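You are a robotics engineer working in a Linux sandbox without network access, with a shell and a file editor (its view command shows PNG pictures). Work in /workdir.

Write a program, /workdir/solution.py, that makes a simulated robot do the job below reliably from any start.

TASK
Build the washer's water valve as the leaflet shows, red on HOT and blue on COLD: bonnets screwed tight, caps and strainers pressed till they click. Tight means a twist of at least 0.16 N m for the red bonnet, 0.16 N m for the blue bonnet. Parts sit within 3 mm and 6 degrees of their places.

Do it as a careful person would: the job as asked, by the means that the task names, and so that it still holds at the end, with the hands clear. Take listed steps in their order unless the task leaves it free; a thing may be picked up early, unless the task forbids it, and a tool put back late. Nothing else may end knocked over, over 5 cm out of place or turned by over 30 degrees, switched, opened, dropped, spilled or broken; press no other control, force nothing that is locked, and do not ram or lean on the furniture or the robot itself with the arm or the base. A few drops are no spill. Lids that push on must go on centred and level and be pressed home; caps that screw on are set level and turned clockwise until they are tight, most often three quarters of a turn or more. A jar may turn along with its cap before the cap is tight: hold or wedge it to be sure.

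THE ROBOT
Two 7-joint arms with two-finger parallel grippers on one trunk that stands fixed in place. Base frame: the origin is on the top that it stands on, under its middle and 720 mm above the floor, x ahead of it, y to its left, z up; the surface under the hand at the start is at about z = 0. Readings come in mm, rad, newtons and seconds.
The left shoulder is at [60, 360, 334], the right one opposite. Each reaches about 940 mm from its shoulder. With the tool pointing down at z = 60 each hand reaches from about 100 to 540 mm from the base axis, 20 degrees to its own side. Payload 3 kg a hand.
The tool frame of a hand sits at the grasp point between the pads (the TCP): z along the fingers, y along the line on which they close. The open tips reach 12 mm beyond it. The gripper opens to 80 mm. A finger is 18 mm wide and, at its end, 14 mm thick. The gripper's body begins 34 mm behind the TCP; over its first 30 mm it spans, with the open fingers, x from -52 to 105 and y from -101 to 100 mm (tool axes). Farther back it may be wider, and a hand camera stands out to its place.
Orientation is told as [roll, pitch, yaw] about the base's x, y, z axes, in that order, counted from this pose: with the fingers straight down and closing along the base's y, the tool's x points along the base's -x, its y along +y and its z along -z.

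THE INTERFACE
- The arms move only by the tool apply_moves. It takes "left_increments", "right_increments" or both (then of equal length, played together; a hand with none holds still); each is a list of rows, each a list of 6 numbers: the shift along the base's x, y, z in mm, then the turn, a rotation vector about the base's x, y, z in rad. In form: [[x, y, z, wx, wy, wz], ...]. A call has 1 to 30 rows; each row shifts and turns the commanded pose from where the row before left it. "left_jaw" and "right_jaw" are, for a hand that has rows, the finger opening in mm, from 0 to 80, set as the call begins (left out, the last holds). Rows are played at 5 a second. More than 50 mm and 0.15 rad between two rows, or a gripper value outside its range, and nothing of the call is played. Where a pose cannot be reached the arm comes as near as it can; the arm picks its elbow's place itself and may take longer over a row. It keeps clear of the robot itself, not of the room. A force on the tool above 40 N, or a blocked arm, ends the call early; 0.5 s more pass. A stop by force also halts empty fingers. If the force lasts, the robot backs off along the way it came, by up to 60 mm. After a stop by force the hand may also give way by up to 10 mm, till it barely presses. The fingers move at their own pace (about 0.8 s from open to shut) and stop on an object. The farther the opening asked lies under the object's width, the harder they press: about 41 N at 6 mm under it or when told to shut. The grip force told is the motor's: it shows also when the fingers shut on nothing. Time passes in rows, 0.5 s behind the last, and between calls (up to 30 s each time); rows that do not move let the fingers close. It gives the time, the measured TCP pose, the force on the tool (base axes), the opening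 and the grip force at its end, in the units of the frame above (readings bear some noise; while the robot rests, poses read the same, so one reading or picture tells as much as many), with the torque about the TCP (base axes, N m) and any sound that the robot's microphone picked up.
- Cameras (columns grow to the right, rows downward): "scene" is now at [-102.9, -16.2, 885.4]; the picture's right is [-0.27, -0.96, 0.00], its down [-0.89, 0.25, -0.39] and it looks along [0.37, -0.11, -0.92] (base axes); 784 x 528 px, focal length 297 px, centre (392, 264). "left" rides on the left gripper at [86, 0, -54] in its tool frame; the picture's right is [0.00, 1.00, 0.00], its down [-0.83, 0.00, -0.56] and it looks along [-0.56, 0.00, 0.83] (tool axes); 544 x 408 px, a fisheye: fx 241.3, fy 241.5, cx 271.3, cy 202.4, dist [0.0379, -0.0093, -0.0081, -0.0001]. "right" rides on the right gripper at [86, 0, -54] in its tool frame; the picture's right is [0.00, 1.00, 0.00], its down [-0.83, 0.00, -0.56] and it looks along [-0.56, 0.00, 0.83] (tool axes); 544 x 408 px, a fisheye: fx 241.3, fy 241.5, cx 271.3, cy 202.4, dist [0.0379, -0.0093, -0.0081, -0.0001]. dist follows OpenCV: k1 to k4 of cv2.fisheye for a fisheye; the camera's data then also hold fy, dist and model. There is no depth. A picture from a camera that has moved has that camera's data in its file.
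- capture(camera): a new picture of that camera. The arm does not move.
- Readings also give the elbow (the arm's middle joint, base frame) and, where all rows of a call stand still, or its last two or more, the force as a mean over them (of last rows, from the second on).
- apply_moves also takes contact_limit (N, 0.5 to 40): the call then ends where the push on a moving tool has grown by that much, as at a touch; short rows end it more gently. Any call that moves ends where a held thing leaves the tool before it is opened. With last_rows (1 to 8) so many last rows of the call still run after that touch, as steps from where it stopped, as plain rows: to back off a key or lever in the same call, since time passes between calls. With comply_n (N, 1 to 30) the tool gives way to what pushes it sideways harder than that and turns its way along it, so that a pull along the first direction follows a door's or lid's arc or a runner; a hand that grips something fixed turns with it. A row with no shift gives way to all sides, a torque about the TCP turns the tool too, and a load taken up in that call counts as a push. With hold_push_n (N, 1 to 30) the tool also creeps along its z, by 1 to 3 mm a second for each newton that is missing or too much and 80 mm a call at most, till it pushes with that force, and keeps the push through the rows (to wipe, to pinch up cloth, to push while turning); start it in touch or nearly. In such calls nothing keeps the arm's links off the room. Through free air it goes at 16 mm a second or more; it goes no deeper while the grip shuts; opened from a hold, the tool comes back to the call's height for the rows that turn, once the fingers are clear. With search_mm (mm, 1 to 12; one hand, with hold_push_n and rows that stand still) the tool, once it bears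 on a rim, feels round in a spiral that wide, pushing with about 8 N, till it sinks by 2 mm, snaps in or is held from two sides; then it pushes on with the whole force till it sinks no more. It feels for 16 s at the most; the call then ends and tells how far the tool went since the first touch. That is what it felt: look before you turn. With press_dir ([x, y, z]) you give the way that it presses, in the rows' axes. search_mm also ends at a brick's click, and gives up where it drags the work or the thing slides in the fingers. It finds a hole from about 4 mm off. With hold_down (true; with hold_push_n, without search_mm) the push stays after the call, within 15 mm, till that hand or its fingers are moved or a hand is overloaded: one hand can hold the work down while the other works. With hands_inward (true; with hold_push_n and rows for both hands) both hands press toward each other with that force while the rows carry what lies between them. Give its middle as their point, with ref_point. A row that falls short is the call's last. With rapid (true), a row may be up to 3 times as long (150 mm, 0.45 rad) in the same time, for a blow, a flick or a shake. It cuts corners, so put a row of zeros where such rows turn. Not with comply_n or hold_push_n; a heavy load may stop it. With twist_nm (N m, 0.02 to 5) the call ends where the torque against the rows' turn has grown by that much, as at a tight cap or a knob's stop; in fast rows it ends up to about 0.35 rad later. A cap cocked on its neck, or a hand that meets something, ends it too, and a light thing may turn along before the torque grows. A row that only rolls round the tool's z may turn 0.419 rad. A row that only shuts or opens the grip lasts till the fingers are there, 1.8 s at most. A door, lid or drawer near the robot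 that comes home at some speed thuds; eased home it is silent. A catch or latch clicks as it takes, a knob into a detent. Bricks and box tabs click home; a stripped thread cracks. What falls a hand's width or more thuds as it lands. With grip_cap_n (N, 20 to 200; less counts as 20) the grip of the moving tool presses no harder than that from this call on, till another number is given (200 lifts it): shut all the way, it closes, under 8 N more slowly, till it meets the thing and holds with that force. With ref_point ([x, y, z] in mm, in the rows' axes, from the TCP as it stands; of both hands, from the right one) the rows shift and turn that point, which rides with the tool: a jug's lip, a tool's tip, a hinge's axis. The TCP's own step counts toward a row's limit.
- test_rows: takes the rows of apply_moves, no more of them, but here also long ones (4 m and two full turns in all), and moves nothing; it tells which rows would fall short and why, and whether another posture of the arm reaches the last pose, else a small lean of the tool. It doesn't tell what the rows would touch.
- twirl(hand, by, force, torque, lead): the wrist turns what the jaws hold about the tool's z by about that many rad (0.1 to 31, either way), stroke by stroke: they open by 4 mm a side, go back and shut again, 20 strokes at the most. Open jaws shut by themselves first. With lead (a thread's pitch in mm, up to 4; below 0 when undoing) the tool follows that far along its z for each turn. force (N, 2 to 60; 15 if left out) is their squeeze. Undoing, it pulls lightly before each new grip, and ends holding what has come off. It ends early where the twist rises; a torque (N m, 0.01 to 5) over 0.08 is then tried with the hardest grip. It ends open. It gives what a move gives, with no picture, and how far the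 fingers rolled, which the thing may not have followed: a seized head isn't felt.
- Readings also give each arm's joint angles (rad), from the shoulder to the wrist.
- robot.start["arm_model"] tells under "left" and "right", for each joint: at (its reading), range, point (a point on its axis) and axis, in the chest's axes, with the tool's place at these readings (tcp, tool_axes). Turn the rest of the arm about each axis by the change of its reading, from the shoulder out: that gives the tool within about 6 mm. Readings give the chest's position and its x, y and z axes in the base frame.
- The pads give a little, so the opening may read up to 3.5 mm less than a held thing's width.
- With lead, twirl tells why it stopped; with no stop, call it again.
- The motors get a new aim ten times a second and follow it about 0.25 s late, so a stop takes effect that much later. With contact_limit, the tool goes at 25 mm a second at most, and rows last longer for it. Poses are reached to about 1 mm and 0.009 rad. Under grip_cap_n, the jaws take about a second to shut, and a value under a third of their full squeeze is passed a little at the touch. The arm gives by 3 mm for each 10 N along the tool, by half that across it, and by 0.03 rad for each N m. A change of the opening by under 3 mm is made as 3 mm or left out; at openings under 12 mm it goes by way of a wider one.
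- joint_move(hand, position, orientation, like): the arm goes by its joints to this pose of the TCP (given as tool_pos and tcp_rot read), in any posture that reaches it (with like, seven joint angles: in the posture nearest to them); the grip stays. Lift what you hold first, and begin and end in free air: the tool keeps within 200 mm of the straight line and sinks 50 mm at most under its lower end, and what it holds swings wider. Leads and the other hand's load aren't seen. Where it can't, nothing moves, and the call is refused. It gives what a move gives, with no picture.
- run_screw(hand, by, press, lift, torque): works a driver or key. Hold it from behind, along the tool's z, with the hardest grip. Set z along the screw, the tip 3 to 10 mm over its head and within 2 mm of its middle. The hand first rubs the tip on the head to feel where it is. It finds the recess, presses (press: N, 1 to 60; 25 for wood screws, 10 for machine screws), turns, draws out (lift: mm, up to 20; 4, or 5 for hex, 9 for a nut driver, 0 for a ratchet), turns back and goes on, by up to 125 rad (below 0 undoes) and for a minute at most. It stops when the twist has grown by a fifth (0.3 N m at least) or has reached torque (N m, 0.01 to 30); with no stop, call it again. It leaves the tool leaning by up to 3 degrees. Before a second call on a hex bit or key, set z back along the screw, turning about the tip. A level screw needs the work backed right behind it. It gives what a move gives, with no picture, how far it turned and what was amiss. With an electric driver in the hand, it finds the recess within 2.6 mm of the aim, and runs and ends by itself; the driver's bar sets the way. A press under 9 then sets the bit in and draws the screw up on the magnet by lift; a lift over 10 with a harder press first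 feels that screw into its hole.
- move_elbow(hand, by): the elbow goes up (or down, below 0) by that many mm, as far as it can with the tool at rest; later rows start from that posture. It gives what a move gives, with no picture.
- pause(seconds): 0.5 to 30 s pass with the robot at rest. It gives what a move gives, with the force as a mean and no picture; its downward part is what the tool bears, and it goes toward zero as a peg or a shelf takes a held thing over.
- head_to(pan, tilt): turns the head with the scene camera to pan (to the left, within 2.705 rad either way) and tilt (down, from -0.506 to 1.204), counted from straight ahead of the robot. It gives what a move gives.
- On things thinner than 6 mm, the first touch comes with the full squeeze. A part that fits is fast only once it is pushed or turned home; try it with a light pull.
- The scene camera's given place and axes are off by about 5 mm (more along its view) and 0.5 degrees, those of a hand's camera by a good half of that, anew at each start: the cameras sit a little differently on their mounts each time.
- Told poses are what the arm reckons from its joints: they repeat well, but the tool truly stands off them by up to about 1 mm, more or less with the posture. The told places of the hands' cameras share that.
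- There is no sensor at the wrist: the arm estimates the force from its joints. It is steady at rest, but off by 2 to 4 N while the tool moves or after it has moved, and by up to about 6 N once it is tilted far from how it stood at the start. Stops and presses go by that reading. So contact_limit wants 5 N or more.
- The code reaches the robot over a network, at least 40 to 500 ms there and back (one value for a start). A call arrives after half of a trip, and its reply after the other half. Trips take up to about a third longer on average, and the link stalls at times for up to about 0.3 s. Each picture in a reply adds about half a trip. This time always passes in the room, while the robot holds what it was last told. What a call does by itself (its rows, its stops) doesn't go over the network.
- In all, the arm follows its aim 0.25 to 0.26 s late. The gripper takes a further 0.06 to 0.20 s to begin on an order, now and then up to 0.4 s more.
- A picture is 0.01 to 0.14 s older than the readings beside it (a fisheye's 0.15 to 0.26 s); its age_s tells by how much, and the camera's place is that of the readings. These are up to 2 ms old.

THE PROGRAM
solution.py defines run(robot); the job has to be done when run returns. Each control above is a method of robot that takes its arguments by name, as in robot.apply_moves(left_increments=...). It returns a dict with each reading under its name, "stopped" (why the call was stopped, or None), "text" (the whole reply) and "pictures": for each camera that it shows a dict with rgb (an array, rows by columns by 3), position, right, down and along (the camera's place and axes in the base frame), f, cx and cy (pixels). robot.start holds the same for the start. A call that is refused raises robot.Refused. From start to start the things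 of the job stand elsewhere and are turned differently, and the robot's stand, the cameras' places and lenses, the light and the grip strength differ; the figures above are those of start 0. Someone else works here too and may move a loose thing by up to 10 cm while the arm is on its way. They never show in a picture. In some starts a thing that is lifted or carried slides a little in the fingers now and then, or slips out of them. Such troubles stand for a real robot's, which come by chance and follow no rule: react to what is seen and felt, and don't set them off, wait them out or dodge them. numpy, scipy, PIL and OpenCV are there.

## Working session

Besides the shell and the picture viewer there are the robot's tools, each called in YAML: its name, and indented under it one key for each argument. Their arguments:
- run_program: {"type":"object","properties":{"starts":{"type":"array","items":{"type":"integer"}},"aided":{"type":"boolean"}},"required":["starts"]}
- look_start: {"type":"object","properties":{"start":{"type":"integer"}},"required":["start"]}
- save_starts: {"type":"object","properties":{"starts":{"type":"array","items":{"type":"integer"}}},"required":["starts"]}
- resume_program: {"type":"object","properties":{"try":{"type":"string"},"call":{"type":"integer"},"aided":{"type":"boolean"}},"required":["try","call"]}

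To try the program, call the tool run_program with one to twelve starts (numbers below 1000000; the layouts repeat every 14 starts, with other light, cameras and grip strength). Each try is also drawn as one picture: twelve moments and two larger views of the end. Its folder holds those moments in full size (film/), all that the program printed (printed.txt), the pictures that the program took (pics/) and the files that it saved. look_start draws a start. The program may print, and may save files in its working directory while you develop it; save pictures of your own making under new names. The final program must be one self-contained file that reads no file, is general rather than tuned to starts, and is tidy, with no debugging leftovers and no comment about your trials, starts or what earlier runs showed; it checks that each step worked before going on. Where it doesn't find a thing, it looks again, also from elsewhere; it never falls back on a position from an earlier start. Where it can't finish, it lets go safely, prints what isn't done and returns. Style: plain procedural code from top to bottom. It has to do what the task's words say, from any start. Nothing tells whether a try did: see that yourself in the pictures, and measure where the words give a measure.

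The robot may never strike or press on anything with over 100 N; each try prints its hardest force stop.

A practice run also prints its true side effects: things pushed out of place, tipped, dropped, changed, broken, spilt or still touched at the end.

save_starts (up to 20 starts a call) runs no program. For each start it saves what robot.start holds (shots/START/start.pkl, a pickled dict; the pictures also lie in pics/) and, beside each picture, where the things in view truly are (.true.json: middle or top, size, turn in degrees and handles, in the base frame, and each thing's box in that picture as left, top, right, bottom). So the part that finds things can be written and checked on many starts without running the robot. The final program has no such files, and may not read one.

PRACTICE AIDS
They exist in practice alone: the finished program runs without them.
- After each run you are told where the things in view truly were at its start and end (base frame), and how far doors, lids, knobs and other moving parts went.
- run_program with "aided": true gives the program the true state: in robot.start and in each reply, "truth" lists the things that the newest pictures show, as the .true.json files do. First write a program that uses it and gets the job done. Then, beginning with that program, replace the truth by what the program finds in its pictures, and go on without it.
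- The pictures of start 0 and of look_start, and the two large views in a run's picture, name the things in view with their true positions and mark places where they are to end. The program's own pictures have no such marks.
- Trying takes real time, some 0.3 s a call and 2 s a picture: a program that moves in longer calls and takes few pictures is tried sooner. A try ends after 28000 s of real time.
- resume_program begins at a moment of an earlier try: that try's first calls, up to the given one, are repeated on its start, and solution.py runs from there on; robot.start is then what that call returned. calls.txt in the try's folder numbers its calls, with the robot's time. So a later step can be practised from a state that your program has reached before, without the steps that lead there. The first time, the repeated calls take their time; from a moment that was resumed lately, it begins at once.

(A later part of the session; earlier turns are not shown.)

run_program:
  starts: [1120,1121,1122,1123,1124,1125,1126,1127,1129,1130,1131,1133]

```text
start 1120: the program ran to its end; ended at 1072 s after 464 calls; force stops 0; side effects: none; picture: runs/028_start1120/film.png
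truly, at the start (base frame, mm): black diaphragm middle [291.0, 64.0, 9.0], turned 116.0 degrees; steel plunger middle [439.0, -285.0, 32.0], turned -71.0 degrees; solenoid coil middle [64.0, 111.0, 17.0], turned 143.0 degrees; black diaphragm middle [557.0, -402.0, 9.0], turned 101.0 degrees; steel plunger middle [457.0, -338.0, 32.0], turned -71.0 degrees; solenoid coil middle [500.0, -190.0, 17.0], turned 43.0 degrees; red bonnet middle [433.0, -474.0, 16.0], turned 176.0 degrees; red coil cap middle [-51.0, -156.0, 13.0], turned -168.0 degrees; inlet strainer middle [409.0, -188.0, 14.0], turned 11.0 degrees; blue bonnet middle [404.0, -53.0, 16.0], turned 71.0 degrees; blue coil cap middle [282.0, -372.0, 13.0], turned -149.0 degrees; inlet strainer middle [542.0, -455.0, 14.0], turned -135.0 degrees; leaflet middle [568.0, 10.0, 133.0], turned -49.0 degrees; plunger holder middle [448.0, -312.0, 11.0], turned -71.0 degrees
truly, at the end (base frame, mm): solenoid coil middle [329.0, -223.0, 75.0], turned -47.0 degrees; solenoid coil middle [272.0, -166.0, 75.0], turned -46.0 degrees; red bonnet middle [267.0, -171.0, 72.0], turned -54.0 degrees; red coil cap middle [267.0, -171.0, 106.0], turned -154.0 degrees; inlet strainer middle [228.0, -211.0, 42.0], turned 68.0 degrees; blue bonnet middle [324.0, -228.0, 72.0], turned -27.0 degrees; blue coil cap middle [324.0, -228.0, 106.0], turned -149.0 degrees; inlet strainer middle [284.0, -267.0, 42.0], turned 149.0 degrees; leaflet middle [568.0, 10.0, 133.0], turned -49.0 degrees
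the coil does not sit right; trying again
The valve is built.

start 1121: the program ran to its end; ended at 1068 s after 452 calls; force stops 0; side effects: none; picture: runs/028_start1121/film.png
truly, at the start (base frame, mm): black diaphragm middle [400.0, -85.0, 9.0], turned -67.0 degrees; steel plunger middle [368.0, -361.0, 32.0], turned -43.0 degrees; solenoid coil middle [251.0, -370.0, 17.0], turned -74.0 degrees; black diaphragm middle [565.0, -235.0, 9.0], turned -162.0 degrees; steel plunger middle [409.0, -399.0, 32.0], turned -43.0 degrees; solenoid coil middle [529.0, -351.0, 17.0], turned 140.0 degrees; red bonnet middle [342.0, -487.0, 16.0], turned 177.0 degrees; red coil cap middle [114.0, -128.0, 13.0], turned -97.0 degrees; inlet strainer middle [145.0, 0.0, 14.0], turned 170.0 degrees; blue bonnet middle [124.0, -231.0, 16.0], turned 153.0 degrees; blue coil cap middle [626.0, -397.0, 13.0], turned -140.0 degrees; inlet strainer middle [603.0, -468.0, 14.0], turned 118.0 degrees; leaflet middle [543.0, 15.0, 133.0], turned -49.0 degrees; plunger holder middle [389.0, -380.0, 11.0], turned -43.0 degrees
truly, at the end (base frame, mm): solenoid coil middle [272.0, -167.0, 75.0], turned -44.0 degrees; solenoid coil middle [329.0, -224.0, 75.0], turned -45.0 degrees; red bonnet middle [267.0, -171.0, 72.0], turned -67.0 degrees; red coil cap middle [267.0, -171.0, 106.0], turned -96.0 degrees; inlet strainer middle [228.0, -211.0, 42.0], turned -177.0 degrees; blue bonnet middle [324.0, -228.0, 72.0], turned -56.0 degrees; blue coil cap middle [324.0, -228.0, 106.0], turned -125.0 degrees; inlet strainer middle [284.0, -267.0, 42.0], turned 48.0 degrees; leaflet middle [543.0, 15.0, 133.0], turned -49.0 degrees
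the blue bonnet slipped out of the fingers; trying again
the coil does not go in; trying again
The valve is built.

start 1122: the program ran to its end; ended at 976 s after 415 calls; force stops 0; side effects: none; picture: runs/028_start1122/film.png
truly, at the start (base frame, mm): black diaphragm middle [334.0, 119.0, 9.0], turned -174.0 degrees; solenoid coil middle [543.0, 276.0, 17.0], turned -162.0 degrees; black diaphragm middle [58.0, -131.0, 9.0], turned -154.0 degrees; solenoid coil middle [205.0, 384.0, 17.0], turned -105.0 degrees; red bonnet middle [260.0, -11.0, 16.0], turned 98.0 degrees; red coil cap middle [623.0, 438.0, 13.0], turned -123.0 degrees; inlet strainer middle [485.0, 402.0, 14.0], turned -129.0 degrees; blue bonnet middle [373.0, 351.0, 16.0], turned 176.0 degrees; blue coil cap middle [155.0, -58.0, 13.0], turned 15.0 degrees; inlet strainer middle [328.0, 18.0, 14.0], turned -25.0 degrees; leaflet middle [600.0, 59.0, 133.0], turned -140.0 degrees
truly, at the end (base frame, mm): solenoid coil middle [272.0, 167.0, 75.0], turned -135.0 degrees; solenoid coil middle [329.0, 223.0, 75.0], turned -136.0 degrees; red bonnet middle [324.0, 228.0, 72.0], turned 63.0 degrees; red coil cap middle [324.0, 228.0, 106.0], turned -139.0 degrees; inlet strainer middle [228.0, 211.0, 42.0], turned -23.0 degrees; blue bonnet middle [267.0, 171.0, 72.0], turned -4.0 degrees; blue coil cap middle [267.0, 171.0, 106.0], turned 16.0 degrees; inlet strainer middle [284.0, 267.0, 42.0], turned -8.0 degrees
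The valve is built.

start 1123: the program ran to its end; ended at 1069 s after 455 calls; force stops 0; side effects: none; picture: runs/028_start1123/film.png
truly, at the start (base frame, mm): black diaphragm middle [295.0, 10.0, 9.0], turned 167.0 degrees; steel plunger middle [462.0, -249.0, 32.0], turned -12.0 degrees; solenoid coil middle [183.0, 0.0, 17.0], turned 175.0 degrees; black diaphragm middle [350.0, -365.0, 9.0], turned -18.0 degrees; steel plunger middle [517.0, -260.0, 32.0], turned -12.0 degrees; solenoid coil middle [635.0, -428.0, 17.0], turned 180.0 degrees; red bonnet middle [531.0, -519.0, 16.0], turned -38.0 degrees; red coil cap middle [155.0, -138.0, 13.0], turned -91.0 degrees; inlet strainer middle [141.0, -265.0, 14.0], turned 69.0 degrees; blue bonnet middle [45.0, -162.0, 16.0], turned -149.0 degrees; blue coil cap middle [269.0, -552.0, 13.0], turned 74.0 degrees; inlet strainer middle [422.0, -311.0, 14.0], turned -113.0 degrees; leaflet middle [603.0, -57.0, 133.0], turned -32.0 degrees; plunger holder middle [490.0, -254.0, 11.0], turned -12.0 degrees
truly, at the end (base frame, mm): solenoid coil middle [273.0, -166.0, 75.0], turned -46.0 degrees; solenoid coil middle [328.0, -223.0, 75.0], turned -45.0 degrees; red bonnet middle [267.0, -171.0, 72.0], turned 78.0 degrees; red coil cap middle [267.0, -171.0, 106.0], turned -76.0 degrees; inlet strainer middle [284.0, -267.0, 42.0], turned 70.0 degrees; blue bonnet middle [324.0, -228.0, 72.0], turned -120.0 degrees; blue coil cap middle [324.0, -228.0, 106.0], turned -31.0 degrees; inlet strainer middle [228.0, -211.0, 42.0], turned -113.0 degrees
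the fingers do not feel the diaphragm where it was seen; trying again
The valve is built.

start 1124: the program ran to its end; ended at 1101 s after 476 calls; force stops 0; side effects: none; picture: runs/028_start1124/film.png
truly, at the start (base frame, mm): black diaphragm middle [100.0, -44.0, 9.0], turned -173.0 degrees; steel plunger middle [450.0, -331.0, 32.0], turned -9.0 degrees; solenoid coil middle [253.0, 52.0, 17.0], turned 0.0 degrees; black diaphragm middle [603.0, -425.0, 9.0], turned 23.0 degrees; steel plunger middle [505.0, -339.0, 32.0], turned -9.0 degrees; solenoid coil middle [430.0, -103.0, 17.0], turned -144.0 degrees; red bonnet middle [261.0, -521.0, 16.0], turned -90.0 degrees; red coil cap middle [302.0, -98.0, 13.0], turned 52.0 degrees; inlet strainer middle [179.0, -316.0, 14.0], turned 141.0 degrees; blue bonnet middle [141.0, 112.0, 16.0], turned 38.0 degrees; blue coil cap middle [442.0, -496.0, 13.0], turned -151.0 degrees; inlet strainer middle [230.0, -369.0, 14.0], turned 85.0 degrees; leaflet middle [552.0, 8.0, 133.0], turned -40.0 degrees; plunger holder middle [478.0, -335.0, 11.0], turned -9.0 degrees
truly, at the end (base frame, mm): solenoid coil middle [271.0, -167.0, 75.0], turned -45.0 degrees; solenoid coil middle [329.0, -223.0, 75.0], turned -45.0 degrees; red bonnet middle [267.0, -171.0, 72.0], turned -58.0 degrees; red coil cap middle [267.0, -171.0, 106.0], turned 52.0 degrees; inlet strainer middle [284.0, -267.0, 42.0], turned -156.0 degrees; blue bonnet middle [324.0, -228.0, 72.0], turned 35.0 degrees; blue coil cap middle [324.0, -228.0, 106.0], turned -136.0 degrees; inlet strainer middle [228.0, -211.0, 42.0], turned 86.0 degrees; leaflet middle [552.0, 8.0, 133.0], turned -40.0 degrees
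The valve is built.

start 1125: the program ran to its end; ended at 997 s after 386 calls; force stops 0; side effects: none; picture: runs/028_start1125/film.png
truly, at the start (base frame, mm): black diaphragm middle [169.0, 48.0, 9.0], turned -45.0 degrees; steel plunger middle [409.0, -302.0, 32.0], turned -39.0 degrees; solenoid coil middle [247.0, -38.0, 17.0], turned 111.0 degrees; black diaphragm middle [665.0, -274.0, 9.0], turned 87.0 degrees; steel plunger middle [452.0, -338.0, 32.0], turned -39.0 degrees; solenoid coil middle [421.0, -178.0, 17.0], turned 107.0 degrees; red bonnet middle [431.0, -497.0, 16.0], turned -67.0 degrees; red coil cap middle [333.0, -115.0, 13.0], turned -164.0 degrees; inlet strainer middle [95.0, -45.0, 14.0], turned 121.0 degrees; blue bonnet middle [238.0, 100.0, 16.0], turned 33.0 degrees; blue coil cap middle [373.0, -363.0, 13.0], turned -84.0 degrees; inlet strainer middle [514.0, -326.0, 14.0], turned 44.0 degrees; leaflet middle [558.0, 2.0, 133.0], turned -29.0 degrees; plunger holder middle [430.0, -320.0, 11.0], turned -39.0 degrees
truly, at the end (base frame, mm): solenoid coil middle [271.0, -167.0, 75.0], turned -46.0 degrees; solenoid coil middle [329.0, -223.0, 75.0], turned -45.0 degrees; red bonnet middle [267.0, -171.0, 72.0], turned -48.0 degrees; red coil cap middle [267.0, -171.0, 106.0], turned -164.0 degrees; inlet strainer middle [228.0, -211.0, 42.0], turned -28.0 degrees; blue bonnet middle [324.0, -228.0, 72.0], turned 33.0 degrees; blue coil cap middle [324.0, -228.0, 106.0], turned -84.0 degrees; inlet strainer middle [284.0, -267.0, 42.0], turned -44.0 degrees; leaflet middle [558.0, 2.0, 133.0], turned -29.0 degrees
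The valve is built.

start 1126: the program ran to its end; ended at 1027 s after 462 calls; force stops 0; side effects: none; picture: runs/028_start1126/film.png
truly, at the start (base frame, mm): black diaphragm middle [451.0, 265.0, 9.0], turned -8.0 degrees; steel plunger middle [146.0, 74.0, 32.0], turned -162.0 degrees; solenoid coil middle [516.0, 402.0, 17.0], turned -87.0 degrees; black diaphragm middle [395.0, 98.0, 9.0], turned 113.0 degrees; steel plunger middle [93.0, 57.0, 32.0], turned -162.0 degrees; solenoid coil middle [374.0, 340.0, 17.0], turned 98.0 degrees; red bonnet middle [73.0, 218.0, 16.0], turned 76.0 degrees; red coil cap middle [390.0, 418.0, 13.0], turned 3.0 degrees; inlet strainer middle [218.0, 262.0, 14.0], turned 173.0 degrees; blue bonnet middle [634.0, 345.0, 16.0], turned -19.0 degrees; blue coil cap middle [-93.0, 175.0, 13.0], turned 71.0 degrees; inlet strainer middle [50.0, -75.0, 14.0], turned -106.0 degrees; leaflet middle [568.0, -9.0, 133.0], turned -144.0 degrees
truly, at the end (base frame, mm): solenoid coil middle [272.0, 166.0, 75.0], turned -135.0 degrees; solenoid coil middle [329.0, 223.0, 75.0], turned -134.0 degrees; red bonnet middle [324.0, 228.0, 72.0], turned 49.0 degrees; red coil cap middle [324.0, 228.0, 106.0], turned 2.0 degrees; inlet strainer middle [284.0, 267.0, 42.0], turned 8.0 degrees; blue bonnet middle [267.0, 171.0, 72.0], turned 53.0 degrees; blue coil cap middle [267.0, 171.0, 106.0], turned 74.0 degrees; inlet strainer middle [228.0, 211.0, 42.0], turned -75.0 degrees; leaflet middle [568.0, -9.0, 133.0], turned -144.0 degrees
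The valve is built.

start 1127: the program ran to its end; ended at 830 s after 367 calls; force stops 0; side effects: none; picture: runs/028_start1127/film.png
truly, at the start (base frame, mm): black diaphragm middle [96.0, -107.0, 9.0], turned 16.0 degrees; steel plunger middle [395.0, -381.0, 32.0], turned -63.0 degrees; solenoid coil middle [140.0, 137.0, 17.0], turned 110.0 degrees; black diaphragm middle [478.0, -342.0, 9.0], turned 119.0 degrees; steel plunger middle [420.0, -431.0, 32.0], turned -63.0 degrees; solenoid coil middle [353.0, -97.0, 17.0], turned 162.0 degrees; red bonnet middle [653.0, -356.0, 16.0], turned -75.0 degrees; red coil cap middle [176.0, -264.0, 13.0], turned 41.0 degrees; inlet strainer middle [274.0, -87.0, 14.0], turned -132.0 degrees; blue bonnet middle [244.0, -29.0, 16.0], turned -103.0 degrees; blue coil cap middle [120.0, -191.0, 13.0], turned 29.0 degrees; inlet strainer middle [308.0, -323.0, 14.0], turned 55.0 degrees; leaflet middle [499.0, 28.0, 133.0], turned -43.0 degrees; plunger holder middle [407.0, -406.0, 11.0], turned -63.0 degrees
truly, at the end (base frame, mm): solenoid coil middle [329.0, -223.0, 75.0], turned -45.0 degrees; solenoid coil middle [272.0, -166.0, 75.0], turned -45.0 degrees; red bonnet middle [267.0, -171.0, 72.0], turned -4.0 degrees; red coil cap middle [267.0, -171.0, 106.0], turned 86.0 degrees; inlet strainer middle [228.0, -211.0, 42.0], turned 127.0 degrees; blue bonnet middle [324.0, -228.0, 72.0], turned -29.0 degrees; blue coil cap middle [324.0, -228.0, 106.0], turned 29.0 degrees; inlet strainer middle [284.0, -267.0, 42.0], turned 70.0 degrees; leaflet middle [499.0, 28.0, 133.0], turned -43.0 degrees
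The valve is built.

start 1129: the program ran to its end; ended at 906 s after 412 calls; force stops 0; side effects: none; picture: runs/028_start1129/film.png
truly, at the start (base frame, mm): black diaphragm middle [605.0, 310.0, 9.0], turned -116.0 degrees; steel plunger middle [246.0, 9.0, 32.0], turned -149.0 degrees; solenoid coil middle [207.0, 286.0, 17.0], turned -61.0 degrees; black diaphragm middle [28.0, -114.0, 9.0], turned 79.0 degrees; solenoid coil middle [426.0, 286.0, 17.0], turned 118.0 degrees; red bonnet middle [351.0, 80.0, 16.0], turned 171.0 degrees; red coil cap middle [379.0, 353.0, 13.0], turned -146.0 degrees; inlet strainer middle [353.0, 440.0, 14.0], turned -152.0 degrees; blue bonnet middle [501.0, 252.0, 16.0], turned 89.0 degrees; blue coil cap middle [415.0, 159.0, 13.0], turned 154.0 degrees; inlet strainer middle [338.0, -99.0, 14.0], turned 175.0 degrees; leaflet middle [572.0, 41.0, 133.0], turned -143.0 degrees; plunger holder middle [222.0, -6.0, 11.0], turned -149.0 degrees
truly, at the end (base frame, mm): solenoid coil middle [329.0, 223.0, 75.0], turned -136.0 degrees; solenoid coil middle [272.0, 167.0, 75.0], turned -134.0 degrees; red bonnet middle [324.0, 228.0, 72.0], turned 17.0 degrees; red coil cap middle [324.0, 228.0, 106.0], turned -146.0 degrees; inlet strainer middle [228.0, 211.0, 42.0], turned -127.0 degrees; blue bonnet middle [267.0, 171.0, 72.0], turned 56.0 degrees; blue coil cap middle [267.0, 171.0, 106.0], turned 155.0 degrees; inlet strainer middle [284.0, 267.0, 42.0], turned -94.0 degrees; plunger holder middle [222.0, -6.0, 11.0], turned -149.0 degrees
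the fingers do not feel the strainer where it was seen; trying again
The valve is built.

start 1130: the program ran to its end; ended at 974 s after 442 calls; force stops 0; side effects: none; picture: runs/028_start1130/film.png
truly, at the start (base frame, mm): black diaphragm middle [127.0, -36.0, 9.0], turned 54.0 degrees; steel plunger middle [428.0, -343.0, 32.0], turned -54.0 degrees; solenoid coil middle [456.0, -206.0, 17.0], turned -88.0 degrees; black diaphragm middle [293.0, -398.0, 9.0], turned 152.0 degrees; steel plunger middle [461.0, -388.0, 32.0], turned -54.0 degrees; solenoid coil middle [565.0, -424.0, 17.0], turned 19.0 degrees; red bonnet middle [375.0, -122.0, 16.0], turned 84.0 degrees; red coil cap middle [189.0, -327.0, 13.0], turned 61.0 degrees; inlet strainer middle [13.0, -172.0, 14.0], turned -34.0 degrees; blue bonnet middle [307.0, -9.0, 16.0], turned 35.0 degrees; blue coil cap middle [346.0, -374.0, 13.0], turned -70.0 degrees; inlet strainer middle [161.0, -222.0, 14.0], turned 42.0 degrees; leaflet middle [517.0, 39.0, 133.0], turned -53.0 degrees; plunger holder middle [444.0, -365.0, 11.0], turned -54.0 degrees
truly, at the end (base frame, mm): solenoid coil middle [272.0, -167.0, 75.0], turned -46.0 degrees; solenoid coil middle [329.0, -223.0, 75.0], turned -45.0 degrees; red bonnet middle [267.0, -171.0, 72.0], turned -38.0 degrees; red coil cap middle [267.0, -171.0, 106.0], turned 16.0 degrees; inlet strainer middle [284.0, -267.0, 42.0], turned -36.0 degrees; blue bonnet middle [324.0, -228.0, 72.0], turned -27.0 degrees; blue coil cap middle [324.0, -228.0, 106.0], turned -68.0 degrees; inlet strainer middle [228.0, -211.0, 42.0], turned 14.0 degrees; leaflet middle [517.0, 39.0, 133.0], turned -53.0 degrees
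the fingers do not feel the coil where it was seen; trying again
The valve is built.

start 1131: the program ran to its end; ended at 1066 s after 483 calls; force stops 0; side effects: none; picture: runs/028_start1131/film.png
truly, at the start (base frame, mm): black diaphragm middle [258.0, 45.0, 9.0], turned -151.0 degrees; steel plunger middle [420.0, -151.0, 32.0], turned -67.0 degrees; solenoid coil middle [348.0, -353.0, 17.0], turned 20.0 degrees; black diaphragm middle [560.0, -262.0, 9.0], turned 152.0 degrees; steel plunger middle [443.0, -202.0, 32.0], turned -67.0 degrees; solenoid coil middle [88.0, -234.0, 17.0], turned 11.0 degrees; red bonnet middle [442.0, -508.0, 16.0], turned -100.0 degrees; red coil cap middle [363.0, -99.0, 13.0], turned 20.0 degrees; inlet strainer middle [106.0, 0.0, 14.0], turned -130.0 degrees; blue bonnet middle [27.0, 153.0, 16.0], turned -44.0 degrees; inlet strainer middle [440.0, -357.0, 14.0], turned -111.0 degrees; leaflet middle [553.0, 9.0, 133.0], turned -51.0 degrees; plunger holder middle [431.0, -177.0, 11.0], turned -67.0 degrees
truly, at the end (base frame, mm): solenoid coil middle [272.0, -166.0, 75.0], turned -44.0 degrees; solenoid coil middle [329.0, -223.0, 75.0], turned -47.0 degrees; red bonnet middle [267.0, -171.0, 72.0], turned -32.0 degrees; red coil cap middle [267.0, -171.0, 106.0], turned 19.0 degrees; inlet strainer middle [284.0, -267.0, 42.0], turned 138.0 degrees; blue bonnet middle [324.0, -228.0, 72.0], turned -11.0 degrees; blue coil cap middle [324.0, -228.0, 106.0], turned 120.0 degrees; inlet strainer middle [228.0, -211.0, 42.0], turned 128.0 degrees; leaflet middle [553.0, 9.0, 133.0], turned -51.0 degrees
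the diaphragm slipped out of the fingers; trying again
the fingers do not feel the coil where it was seen; trying again
The valve is built.

start 1133: the program ran to its end; ended at 1253 s after 540 calls; force stops 0; side effects: none; picture: runs/028_start1133/film.png
truly, at the start (base frame, mm): black diaphragm middle [192.0, -110.0, 9.0], turned -18.0 degrees; steel plunger middle [314.0, -373.0, 32.0], turned -29.0 degrees; solenoid coil middle [199.0, -328.0, 17.0], turned -125.0 degrees; black diaphragm middle [425.0, -129.0, 9.0], turned 147.0 degrees; steel plunger middle [363.0, -401.0, 32.0], turned -29.0 degrees; solenoid coil middle [292.0, -28.0, 17.0], turned -113.0 degrees; red bonnet middle [425.0, -278.0, 16.0], turned -156.0 degrees; red coil cap middle [381.0, -81.0, 13.0], turned 85.0 degrees; inlet strainer middle [97.0, 22.0, 14.0], turned 160.0 degrees; blue bonnet middle [196.0, 60.0, 16.0], turned 62.0 degrees; blue coil cap middle [400.0, -183.0, 13.0], turned -129.0 degrees; inlet strainer middle [493.0, -418.0, 14.0], turned 140.0 degrees; plunger holder middle [339.0, -387.0, 11.0], turned -29.0 degrees; leaflet middle [558.0, -43.0, 133.0], turned -39.0 degrees
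truly, at the end (base frame, mm): solenoid coil middle [272.0, -167.0, 75.0], turned -45.0 degrees; solenoid coil middle [329.0, -224.0, 75.0], turned -45.0 degrees; red bonnet middle [267.0, -171.0, 72.0], turned 19.0 degrees; red coil cap middle [267.0, -171.0, 106.0], turned 71.0 degrees; inlet strainer middle [228.0, -211.0, 42.0], turned 40.0 degrees; blue bonnet middle [324.0, -228.0, 72.0], turned -95.0 degrees; blue coil cap middle [324.0, -228.0, 106.0], turned -129.0 degrees; inlet strainer middle [284.0, -267.0, 42.0], turned -52.0 degrees
the strainer slipped out of the fingers; trying again
the strainer slipped out of the fingers; trying again
the fingers do not feel the strainer where it was seen; trying again
The valve is built.
```

```bash
cd /workdir; ls; ls runs | tail -15; for d in runs/028_start*; do echo $d; grep -n -E "SUBST|REFUSED|TRAVEL FAILED|stops so far|leant|blocked" $d/log.txt | cut -c1-220 | head -10; done
```

```text
a.png
b.png
c.png
dev
log.txt
m0.png
m1.png
pics
runs
shots
solution.py
src
start0
026_start993
027_start980
027_start986
028_start1120
028_start1121
028_start1122
028_start1123
028_start1124
028_start1125
028_start1126
028_start1127
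028_start1129
028_start1130
028_start1131
028_start1133
runs/028_start1120
6:[ 34  100s] SUBST left d 0.18 room 30 from [1.19, 0.51, 0.04, 1.92, -0.02, 0.72, -1.12] asked [1.13, 0.04, -0.22, 2.81, 0.03, 0.3, -0.95] got [0.99, 0.03, -0.09, 2.81, 0.01, 0.3, -0.94] [291.2  67.   97.6]
21:[ 64  152s] REFUSED joint_move it found no way there; nothing moved [-0.21, 0.3, 0.61, 2.43, 2.28, -0.35, -0.82]
22:[ 65  155s] REFUSED joint_move it found no way there; nothing moved [-0.21, 0.3, 0.61, 2.43, 2.28, -0.35, -0.82]
29:[ 82  180s] SUBST right d 0.13 room 326 from [-0.24, 0.15, 0.21, 2.63, 2.19, -0.01, -2.05] asked [-0.34, 0.14, 0.18, 2.64, 2.17, 0.05, -2.33] got [-0.24, 0.13, 0.08, 2.64, 2.15, 0.06, -2.3] [ 421.  -476.6   93.1]
34:[ 89  192s] REFUSED joint_move it found no way there; nothing moved [-0.42, 0.21, 0.07, 2.48, 0.8, 1.28, -0.05]
35:[ 89  192s] REFUSED joint_move it found no way there; nothing moved [-0.33, 0.17, 0.08, 2.55, 1.49, 0.66, -1.16]
126:[282  730s] REFUSED joint_move it found no way there; nothing moved [2.05, 0.22, -0.9, 2.56, -1.22, 0.02, -0.07]
127:[285  736s] SUBST left d 0.13 room 65 from [2.0, 0.2, -0.85, 2.56, -1.24, 0.04, -0.06] asked [1.5, 0.16, -0.3, 2.58, 0.12, 0.41, -1.13] got [1.4, 0.15, -0.21, 2.58, 0.08, 0.4, -1.11] [229.8 -51.2 107.8]
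170:[372  919s] SUBST left d 0.13 room 42 from [-0.9, -0.64, 2.06, 2.11, 0.77, 0.85, -2.98] asked [-0.35, -0.1, 1.49, 1.99, 0.38, 0.76, -3.0] got [-0.25, -0.05, 1.41, 2.0, 0.32, 0.74, -2.95] [ 287.5 -226.4  416.8]
205:[442 1042s] REFUSED joint_move it found no way there; nothing moved [-0.59, 0.16, 1.01, 2.61, 2.08, -0.23, 0.16]
runs/028_start1121
26:[ 80  177s] SUBST right d 0.15 room 388 from [-1.05, -0.17, 0.05, 2.74, 1.07, 0.48, -1.61] asked [-0.54, -0.03, 0.23, 2.88, 2.17, 0.15, -2.45] got [-0.65, -0.04, 0.35, 2.88, 2.16, 0.15, -2.44] [ 329.9 -494.7   93.4]
31:[ 87  192s] REFUSED joint_move it found no way there; nothing moved [-0.32, 0.19, 0.19, 2.53, 1.18, 0.95, -0.34]
36:[100  220s] SUBST right d 0.17 room 109 from [-0.07, 0.33, 0.21, 2.4, 0.98, 1.22, 0.44] asked [-0.89, 0.01, 0.1, 2.5, 0.49, 1.03, -0.18] got [-0.76, 0.02, -0.03, 2.5, 0.5, 1.04, -0.19] [ 381.2 -592.9  171.2]
79:[178  464s] SUBST left d 0.14 room 45 from [0.98, 0.64, -0.11, 1.81, 0.36, 1.75, 0.19] asked [1.29, 0.13, -0.25, 2.57, 0.08, 0.44, 0.19] got [1.18, 0.13, -0.14, 2.57, 0.05, 0.44, 0.21] [291.  -25.8 118.1]
194:[405  983s] SUBST left d 0.15 room 41 from [0.72, 0.34, 0.34, 2.27, -0.03, 0.57, -0.92] asked [0.61, -0.01, 0.74, 2.82, 0.02, 0.33, -1.55] got [0.72, -0.01, 0.63, 2.82, 0.01, 0.33, -1.55] [143.3   0.3 106.2]
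206:[423 1015s] SUBST left d 0.14 room 30 from [0.98, 0.51, 0.31, 2.05, -0.26, 0.62, -1.16] asked [0.51, -0.1, 0.7, 2.8, -0.0, 0.44, -1.44] got [0.62, -0.09, 0.59, 2.8, -0.04, 0.43, -1.42] [203.7  16.2 128.7]
211:[434 1039s] REFUSED joint_move it found no way there; nothing moved [-0.61, 0.1, 1.04, 2.64, 2.4, -0.3, 0.29]
runs/028_start1122
1:[ 16   38s] SUBST left d 0.12 room 197 from [0.02, -0.46, 0.63, 2.88, -0.89, 0.42, -0.8] asked [0.53, -0.15, -0.15, 2.9, -2.7, -0.18, -0.83] got [0.44, -0.16, -0.11, 2.92, -2.59, -0.18, -0.99] [247.7 224.1 119.8]
175:[394  936s] REFUSED joint_move it found no way there; nothing moved [-0.69, -0.08, 0.96, 2.83, 1.85, -0.23, 1.03]
176:[397  944s] SUBST left d 0.19 room 248 from [-0.62, -0.07, 0.89, 2.83, 1.83, -0.23, 1.05] asked [-0.52, 0.07, 1.2, 2.79, 2.45, -0.35, 0.87] got [-0.38, 0.05, 1.05, 2.78, 2.5, -0.34, 0.81] [294.3 277.9 111.4]
runs/028_start1123
16:[ 65  156s] REFUSED joint_move it found no way there; nothing moved [0.04, 0.22, 0.75, 2.59, 2.31, -0.37, -0.65]
17:[ 66  159s] REFUSED joint_move it found no way there; nothing moved [0.04, 0.22, 0.75, 2.59, 2.31, -0.37, -0.65]
24:[ 80  180s] SUBST right d 0.14 room 158 from [0.02, 0.27, 0.86, 2.58, 2.62, -0.43, -0.74] asked [-0.83, -0.01, 0.43, 2.59, 1.31, 0.21, -0.77] got [-0.72, -0.01, 0.32, 2.59, 1.32, 0.2, -0.78] [ 486.9 -585.4  189.9]
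111:[268  704s] SUBST left d 0.18 room 39 from [-0.27, -0.31, 1.67, 2.76, 0.75, 0.46, 1.68] asked [0.19, 0.02, 1.12, 2.45, 0.23, 0.59, 0.1] got [0.04, 0.04, 1.25, 2.45, 0.21, 0.59, 0.12] [ 180.9 -123.5  204.7]
152:[355  884s] REFUSED joint_move it found no way there; nothing moved [-0.78, 0.21, 0.73, 2.63, 1.2, -0.04, -2.47]
runs/028_start1124
1:[  4   14s] SUBST left d 0.22 room 27 from [0.7, 0.44, 0.05, 1.4, -0.02, 1.3, 0.75] asked [0.33, -0.05, 0.88, 2.27, -0.12, 1.79, -0.83] got [0.5, -0.04, 0.71, 2.27, -0.13, 1.79, -0.82] [201.3  68.7 283.6]
2:[ 16   38s] SUBST right d 0.12 room 212 from [-0.04, -0.42, 0.6, 2.88, -0.87, 0.39, -0.92] asked [0.46, -0.14, -0.19, 2.9, -2.58, -0.18, -1.07] got [0.36, -0.14, -0.14, 2.92, -2.47, -0.18, -1.22] [ 259.3 -230.6  119.5]
26:[ 78  178s] REFUSED joint_move it found no way there; nothing moved [0.46, -0.75, 0.67, 2.74, 0.19, 2.01, -0.92]
27:[ 79  180s] REFUSED joint_move it found no way there; nothing moved [0.46, -0.75, 0.67, 2.74, 0.19, 2.01, -0.92]
28:[ 80  182s] REFUSED joint_move it found no way there; nothing moved [0.46, -0.75, 0.67, 2.74, 0.19, 2.01, -0.92]
29:[ 81  183s] REFUSED joint_move it found no way there; nothing moved [0.46, -0.75, 0.67, 2.74, 0.19, 2.01, -0.92]
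30:[ 84  189s] SUBST right d 0.12 room 419 from [-1.64, -0.3, -0.06, 2.6, -0.02, 0.84, -0.78] asked [-1.0, 0.05, 0.09, 2.42, -0.1, 0.68, 0.0] got [-1.09, 0.05, 0.18, 2.42, -0.11, 0.69, 0.02] [ 355.6 -750.1  191.2]
35:[ 93  207s] REFUSED joint_move it found no way there; nothing moved [-0.12, 0.28, 0.68, 2.47, 2.51, -0.39, -0.96]
69:[165  443s] REFUSED joint_move it found no way there; nothing moved [1.24, 0.2, 0.01, 2.58, -0.01, 0.36, 1.45]
70:[165  443s] REFUSED joint_move it found no way there; nothing moved [0.9, 0.23, 0.4, 2.6, 1.0, 0.08, 0.64]
runs/028_start1125
1:[ 14   44s] SUBST right d 0.12 room 199 from [-0.0, -0.44, 0.6, 2.88, -0.89, 0.4, -0.86] asked [0.52, -0.15, -0.22, 2.91, -2.66, -0.18, -0.95] got [0.43, -0.15, -0.15, 2.92, -2.57, -0.18, -1.06] [ 253.2 -231.1  120. ]
21:[ 68  184s] REFUSED joint_move it found no way there; nothing moved [-0.13, 0.34, 0.7, 2.29, 2.46, -0.15, -1.15]
28:[ 83  211s] SUBST right d 0.14 room 241 from [-0.29, 0.25, 0.69, 2.57, 2.3, -0.29, -1.27] asked [-0.34, 0.11, -0.12, 2.67, 0.81, 0.58, -2.45] got [-0.45, 0.1, -0.01, 2.68, 0.79, 0.57, -2.43] [ 412.8 -507.2   93.2]
165:[366  959s] REFUSED joint_move it found no way there; nothing moved [-0.6, 0.18, 1.05, 2.68, 2.42, -0.4, -0.01]
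runs/028_start1126
1:[ 16   34s] SUBST left d 0.15 room 222 from [-0.04, -0.46, 0.6, 2.88, -0.84, 0.43, -0.95] asked [0.49, -0.14, -0.25, 2.91, -2.6, -0.18, -1.07] got [0.37, -0.15, -0.17, 2.92, -2.51, -0.19, -1.2] [260.3 237.2 120.2]
106:[256  646s] SUBST left d 0.13 room 222 from [-0.48, 0.1, 0.53, 2.67, -0.13, 0.39, 0.26] asked [-0.32, 0.04, 0.54, 2.75, -0.06, 0.35, 0.01] got [-0.42, 0.04, 0.64, 2.75, -0.06, 0.35, 0.02] [441.  270.  108.7]
128:[296  722s] SUBST right d 0.22 room 39 from [1.17, 0.3, 0.04, 2.14, -0.02, 0.69, -1.41] asked [0.28, -0.03, 1.09, 2.46, 0.5, 0.87, -1.68] got [0.45, -0.03, 0.92, 2.46, 0.48, 0.86, -1.67] [106.5  90.6 198.7]
runs/028_start1127
2:[ 23   48s] SUBST left d 0.17 room 24 from [0.31, -0.65, 0.16, 2.67, -0.27, 1.14, -0.64] asked [0.21, 0.01, 0.85, 2.4, -1.43, 0.85, -0.35] got [0.35, 0.01, 0.71, 2.4, -1.43, 0.85, -0.35] [404.  -52.7 258.4]
11:[ 48  127s] REFUSED joint_move it found no way there; nothing moved [0.07, 0.23, 0.73, 2.56, 2.54, -0.38, -1.28]
99:[246  626s] REFUSED joint_move it found no way there; nothing moved [0.57, 0.34, 0.75, 2.28, 1.41, 0.16, -1.3]
runs/028_start1129
1:[  5   15s] SUBST right d 0.21 room 20 from [0.64, 0.2, 0.16, 1.82, -0.06, 1.14, 0.51] asked [0.52, -0.0, 0.78, 2.07, -0.29, 0.93, -0.46] got [0.69, -0.0, 0.61, 2.07, -0.29, 0.93, -0.46] [244.8 188.6 352.1]
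3:[ 23   48s] SUBST right d 0.16 room 28 from [0.62, -0.21, 0.8, 2.49, 0.11, 0.37, -1.61] asked [0.66, 0.0, 0.58, 2.14, 0.04, 0.47, -1.71] got [0.54, 0.0, 0.7, 2.14, 0.04, 0.48, -1.71] [266.2 237.3 377.8]
12:[ 48  122s] REFUSED joint_move it found no way there; nothing moved [-0.13, 0.26, 0.63, 2.48, 2.33, -0.3, -0.86]
13:[ 49  125s] REFUSED joint_move it found no way there; nothing moved [-0.13, 0.26, 0.63, 2.48, 2.33, -0.3, -0.86]
24:[ 75  165s] REFUSED joint_move it found no way there; nothing moved [0.14, 0.62, 1.19, 2.48, 0.61, 0.35, -1.87]
25:[ 77  171s] REFUSED joint_move it found no way there; nothing moved [0.15, 0.24, 0.89, 2.5, 2.2, -0.22, -0.99]
32:[ 91  193s] SUBST left d 0.17 room 168 from [0.06, 0.26, 0.8, 2.57, 2.67, -0.42, -0.55] asked [-0.81, -0.02, 0.4, 2.59, 1.34, 0.21, -0.67] got [-0.68, -0.02, 0.26, 2.59, 1.32, 0.22, -0.66] [484.2 594.  193. ]
52:[138  367s] SUBST left d 0.25 room 418 from [-1.6, -0.3, -0.09, 2.6, -0.03, 0.84, -0.77] asked [-1.28, 0.02, 0.39, 2.58, 0.11, 0.6, -1.12] got [-1.08, 0.02, 0.19, 2.58, 0.12, 0.6, -1.12] [337.9 691.8 148.3]
141:[324  761s] SUBST right d 0.13 room 32 from [1.54, 0.19, -0.36, 2.43, 0.37, 0.45, -1.18] asked [2.07, 0.05, -0.91, 2.71, 0.81, 0.24, -0.72] got [1.97, 0.05, -0.81, 2.71, 0.81, 0.23, -0.71] [261.9  18.1 131.4]
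142:[325  762s] SUBST right d 0.19 room 31 from [1.97, 0.05, -0.81, 2.71, 0.81, 0.23, -0.71] asked [2.09, 0.07, -0.95, 2.79, 0.88, 0.21, -0.65] got [1.94, 0.05, -0.81, 2.8, 0.83, 0.19, -0.61] [262.3 -28.8 107.5]
runs/028_start1130
6:[ 43  116s] SUBST right d 0.13 room 401 from [-1.68, -0.3, -0.06, 2.6, -0.02, 0.84, -0.78] asked [-1.35, -0.06, 0.47, 2.66, 1.35, 0.24, -1.64] got [-1.25, -0.06, 0.37, 2.66, 1.34, 0.23, -1.64] [ 319.5 -734.7  181.5]
17:[ 65  152s] SUBST right d 0.18 room 194 from [-0.0, 0.28, 0.89, 2.58, 2.61, -0.43, -1.52] asked [-0.87, -0.01, 0.44, 2.59, 1.3, 0.2, -1.16] got [-0.73, -0.01, 0.3, 2.59, 1.3, 0.21, -1.16] [ 478.8 -598.3  188.1]
115:[281  691s] SUBST right d 0.27 room 224 from [-0.42, 0.3, 0.27, 2.36, -0.17, 0.5, 0.71] asked [-1.08, -0.0, 0.13, 2.48, -0.08, 0.67, -0.05] got [-0.87, -0.0, -0.08, 2.48, -0.08, 0.66, -0.05] [ 330.6 -744.6  191.2]
119:[288  706s] SUBST left d 0.17 room 31 from [1.06, 0.49, 0.09, 1.85, -0.06, 0.8, -0.64] asked [0.58, -0.04, 0.81, 2.06, 0.3, 1.37, -0.8] got [0.71, -0.04, 0.68, 2.06, 0.3, 1.37, -0.79] [  97.1 -130.4  336.3]
runs/028_start1131
1:[  3    8s] SUBST right d 0.23 room 126 from [0.02, 0.25, -0.02, 1.68, 0.0, 1.21, -0.0] asked [-0.81, -0.03, -0.01, 2.14, 0.0, 1.03, -0.4] got [-0.63, -0.03, -0.19, 2.14, -0.0, 1.02, -0.4] [ 424.  -750.6  317.1]
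2:[ 15   34s] SUBST right d 0.13 room 222 from [-0.04, -0.4, 0.65, 2.87, -0.87, 0.38, -0.86] asked [0.42, -0.14, -0.09, 2.9, -2.57, -0.18, -1.01] got [0.31, -0.14, -0.03, 2.92, -2.47, -0.19, -1.16] [ 255.4 -219.7  119.8]
8:[ 35   98s] SUBST left d 0.16 room 28 from [1.26, 0.47, -0.01, 1.98, 0.01, 0.69, -1.11] asked [1.28, 0.03, -0.26, 2.82, 0.03, 0.3, -1.37] got [1.15, 0.03, -0.14, 2.82, 0.02, 0.3, -1.37] [258.   46.9  97.5]
60:[143  377s] SUBST right d 0.13 room 349 from [-1.59, -0.3, -0.05, 2.6, -0.02, 0.84, -0.78] asked [-0.93, 0.01, 0.55, 2.53, -0.32, 0.84, -1.58] got [-0.83, 0.01, 0.45, 2.52, -0.32, 0.84, -1.57] [ 432.3 -540.7  161.4]
70:[165  428s] SUBST right d 0.24 room 133 from [0.18, 0.25, 0.73, 2.6, -0.45, 0.41, -3.2] asked [-0.73, -0.02, 0.37, 2.6, -0.22, 0.62, -2.0] got [-0.54, -0.02, 0.18, 2.6, -0.23, 0.63, -1.99] [ 456.1 -522.7  161.3]
167:[368  865s] SUBST right d 0.20 room 420 from [-1.58, -0.3, -0.07, 2.6, -0.03, 0.84, -0.78] asked [-0.95, 0.04, 0.19, 2.91, 0.02, 1.22, 0.01] got [-1.1, 0.04, 0.34, 2.91, 0.01, 1.22, 0.01] [ 150.1 -440.9  103.2]
186:[413  945s] SUBST right d 0.22 room 219 from [-1.04, -0.14, 0.22, 2.69, -0.01, 0.59, -0.13] asked [-0.43, 0.02, 0.43, 2.78, -0.03, 0.34, 0.55] got [-0.6, 0.03, 0.6, 2.78, -0.05, 0.34, 0.57] [ 442.  -356.8  106.2]
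191:[420  959s] REFUSED joint_move it found no way there; nothing moved [-0.55, 0.04, 0.96, 2.81, 1.47, -0.14, 0.7]
192:[422  964s] SUBST right d 0.13 room 225 from [-0.53, 0.03, 0.74, 2.8, 0.74, 0.1, 0.6] asked [-0.55, 0.04, 0.96, 2.81, 1.47, -0.14, 0.7] got [-0.45, 0.03, 0.86, 2.82, 1.44, -0.13, 0.73] [ 428.2 -318.6  122.9]
193:[422  964s] REFUSED joint_move it found no way there; nothing moved [-0.48, 0.11, 1.24, 2.79, 2.49, -0.39, 0.79]
runs/028_start1133
1:[  4   13s] SUBST left d 0.16 room -3 from [0.5, 0.18, 0.07, 1.77, -0.01, 1.19, 0.57] asked [0.58, 0.0, 0.41, 2.07, -0.26, 0.99, 0.44] got [0.71, 0.0, 0.28, 2.06, -0.26, 0.99, 0.44] [395.4 -98.5 343.2]
2:[ 18   42s] SUBST right d 0.14 room 181 from [-0.1, -0.37, 0.67, 2.85, -0.85, 0.37, -0.92] asked [0.34, -0.11, -0.06, 2.88, -2.5, -0.19, -1.13] got [0.23, -0.12, 0.03, 2.9, -2.42, -0.2, -1.23] [ 266.9 -220.1  120.1]
51:[125  353s] REFUSED joint_move it found no way there; nothing moved [0.46, 0.41, 0.58, 2.29, -0.95, 0.42, -0.06]
56:[139  390s] SUBST left d 0.20 room 37 from [1.0, 0.52, 0.4, 2.09, -0.52, 1.68, -0.1] asked [0.48, 0.0, 0.7, 2.76, -0.0, 0.39, -0.65] got [0.64, 0.0, 0.55, 2.75, 0.0, 0.39, -0.65] [208.3  -3.  117.8]
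146:[322  813s] SUBST right d 0.18 room 152 from [-0.46, 0.15, 0.3, 2.6, -0.11, 0.4, 0.73] asked [-0.34, 0.17, 0.88, 2.64, 1.28, 0.07, 0.72] got [-0.33, 0.15, 0.78, 2.65, 0.99, 0.13, 0.88] [ 474.6 -190.5  121. ]
149:[327  823s] SUBST right d 0.13 room 244 from [-0.54, 0.03, 0.98, 2.76, 2.03, -0.16, 0.76] asked [-0.66, -0.0, 1.11, 2.79, 2.36, -0.26, 0.68] got [-0.55, -0.0, 1.01, 2.79, 2.35, -0.26, 0.7] [ 337.8 -333.   117.9]
296:[503 1178s] REFUSED joint_move it found no way there; nothing moved [0.76, 1.04, 0.18, 1.15, 0.77, 1.27, 1.03]
```

```bash
cd /workdir; diff -r src dev/src_028 && echo same; python dev/lint.py; awk 'length>120' src/*.py; wc -l src/*.py
```

```text
same
unused T ['placed']
unused by ['grown']
unused jaw ['hand_balls']
unused without ['surroundings']
unused lift ['resting_posture']
unused bend ['resting_posture']
unused side ['robot_mask']
unused y0 ['robot_mask']
unused y1 ['robot_mask']
unused z0 ['robot_mask']
unused z1 ['robot_mask']
unused b ['shape_edges']
unused corners ['shape_edges']
unused v ['fit_edges', 'offsets']
unused attitude ['guesses']
unused T ['spun']
unused yaw ['calibrate_hand']
unused kind ['known']
unused spot ['look_at']
unused yaws ['grips_on']
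unused standing ['grips_on']
unused depth ['grips_on']
unused x ['grips_on']
unused y ['grips_on']
unused z ['grips_on']
unused back ['reaching_grips_on']
unused pinch ['grip_groups']
unused here ['best_approaches']
unused most ['righting_picks']
unused thing ['forget']
unused tool ['has_room']
unused own ['swung']
unused T ['look_at_site']
unused globals set()
1936 lines
   57 src/10_head.py
  130 src/20_shapes.py
  148 src/30_kin.py
  175 src/40_plan.py
  126 src/45_move.py
  137 src/50_camera.py
  144 src/55_edges.py
  248 src/60_find.py
  193 src/65_world.py
  221 src/70_choose.py
  186 src/80_handle.py
  137 src/85_fit.py
   33 src/90_run.py
 1935 total
```

```bash
cd /workdir; grep -n -E "TRAVEL FAILED|stops so far|leant|blocked" runs/028_start*/log.txt | cut -c1-260 | head -30; ls runs/028_start1120; for s in 1120 1121; do echo == $s; cat runs/028_start$s/printed.txt | cut -c1-200 | head -30; done
```

```text
calls.txt
film
film.png
log.txt
looks.pkl
pics
printed.txt
solution.py
== 1120
the coil does not sit right; trying again
The valve is built.
== 1121
the blue bonnet slipped out of the fingers; trying again
the coil does not go in; trying again
The valve is built.
```

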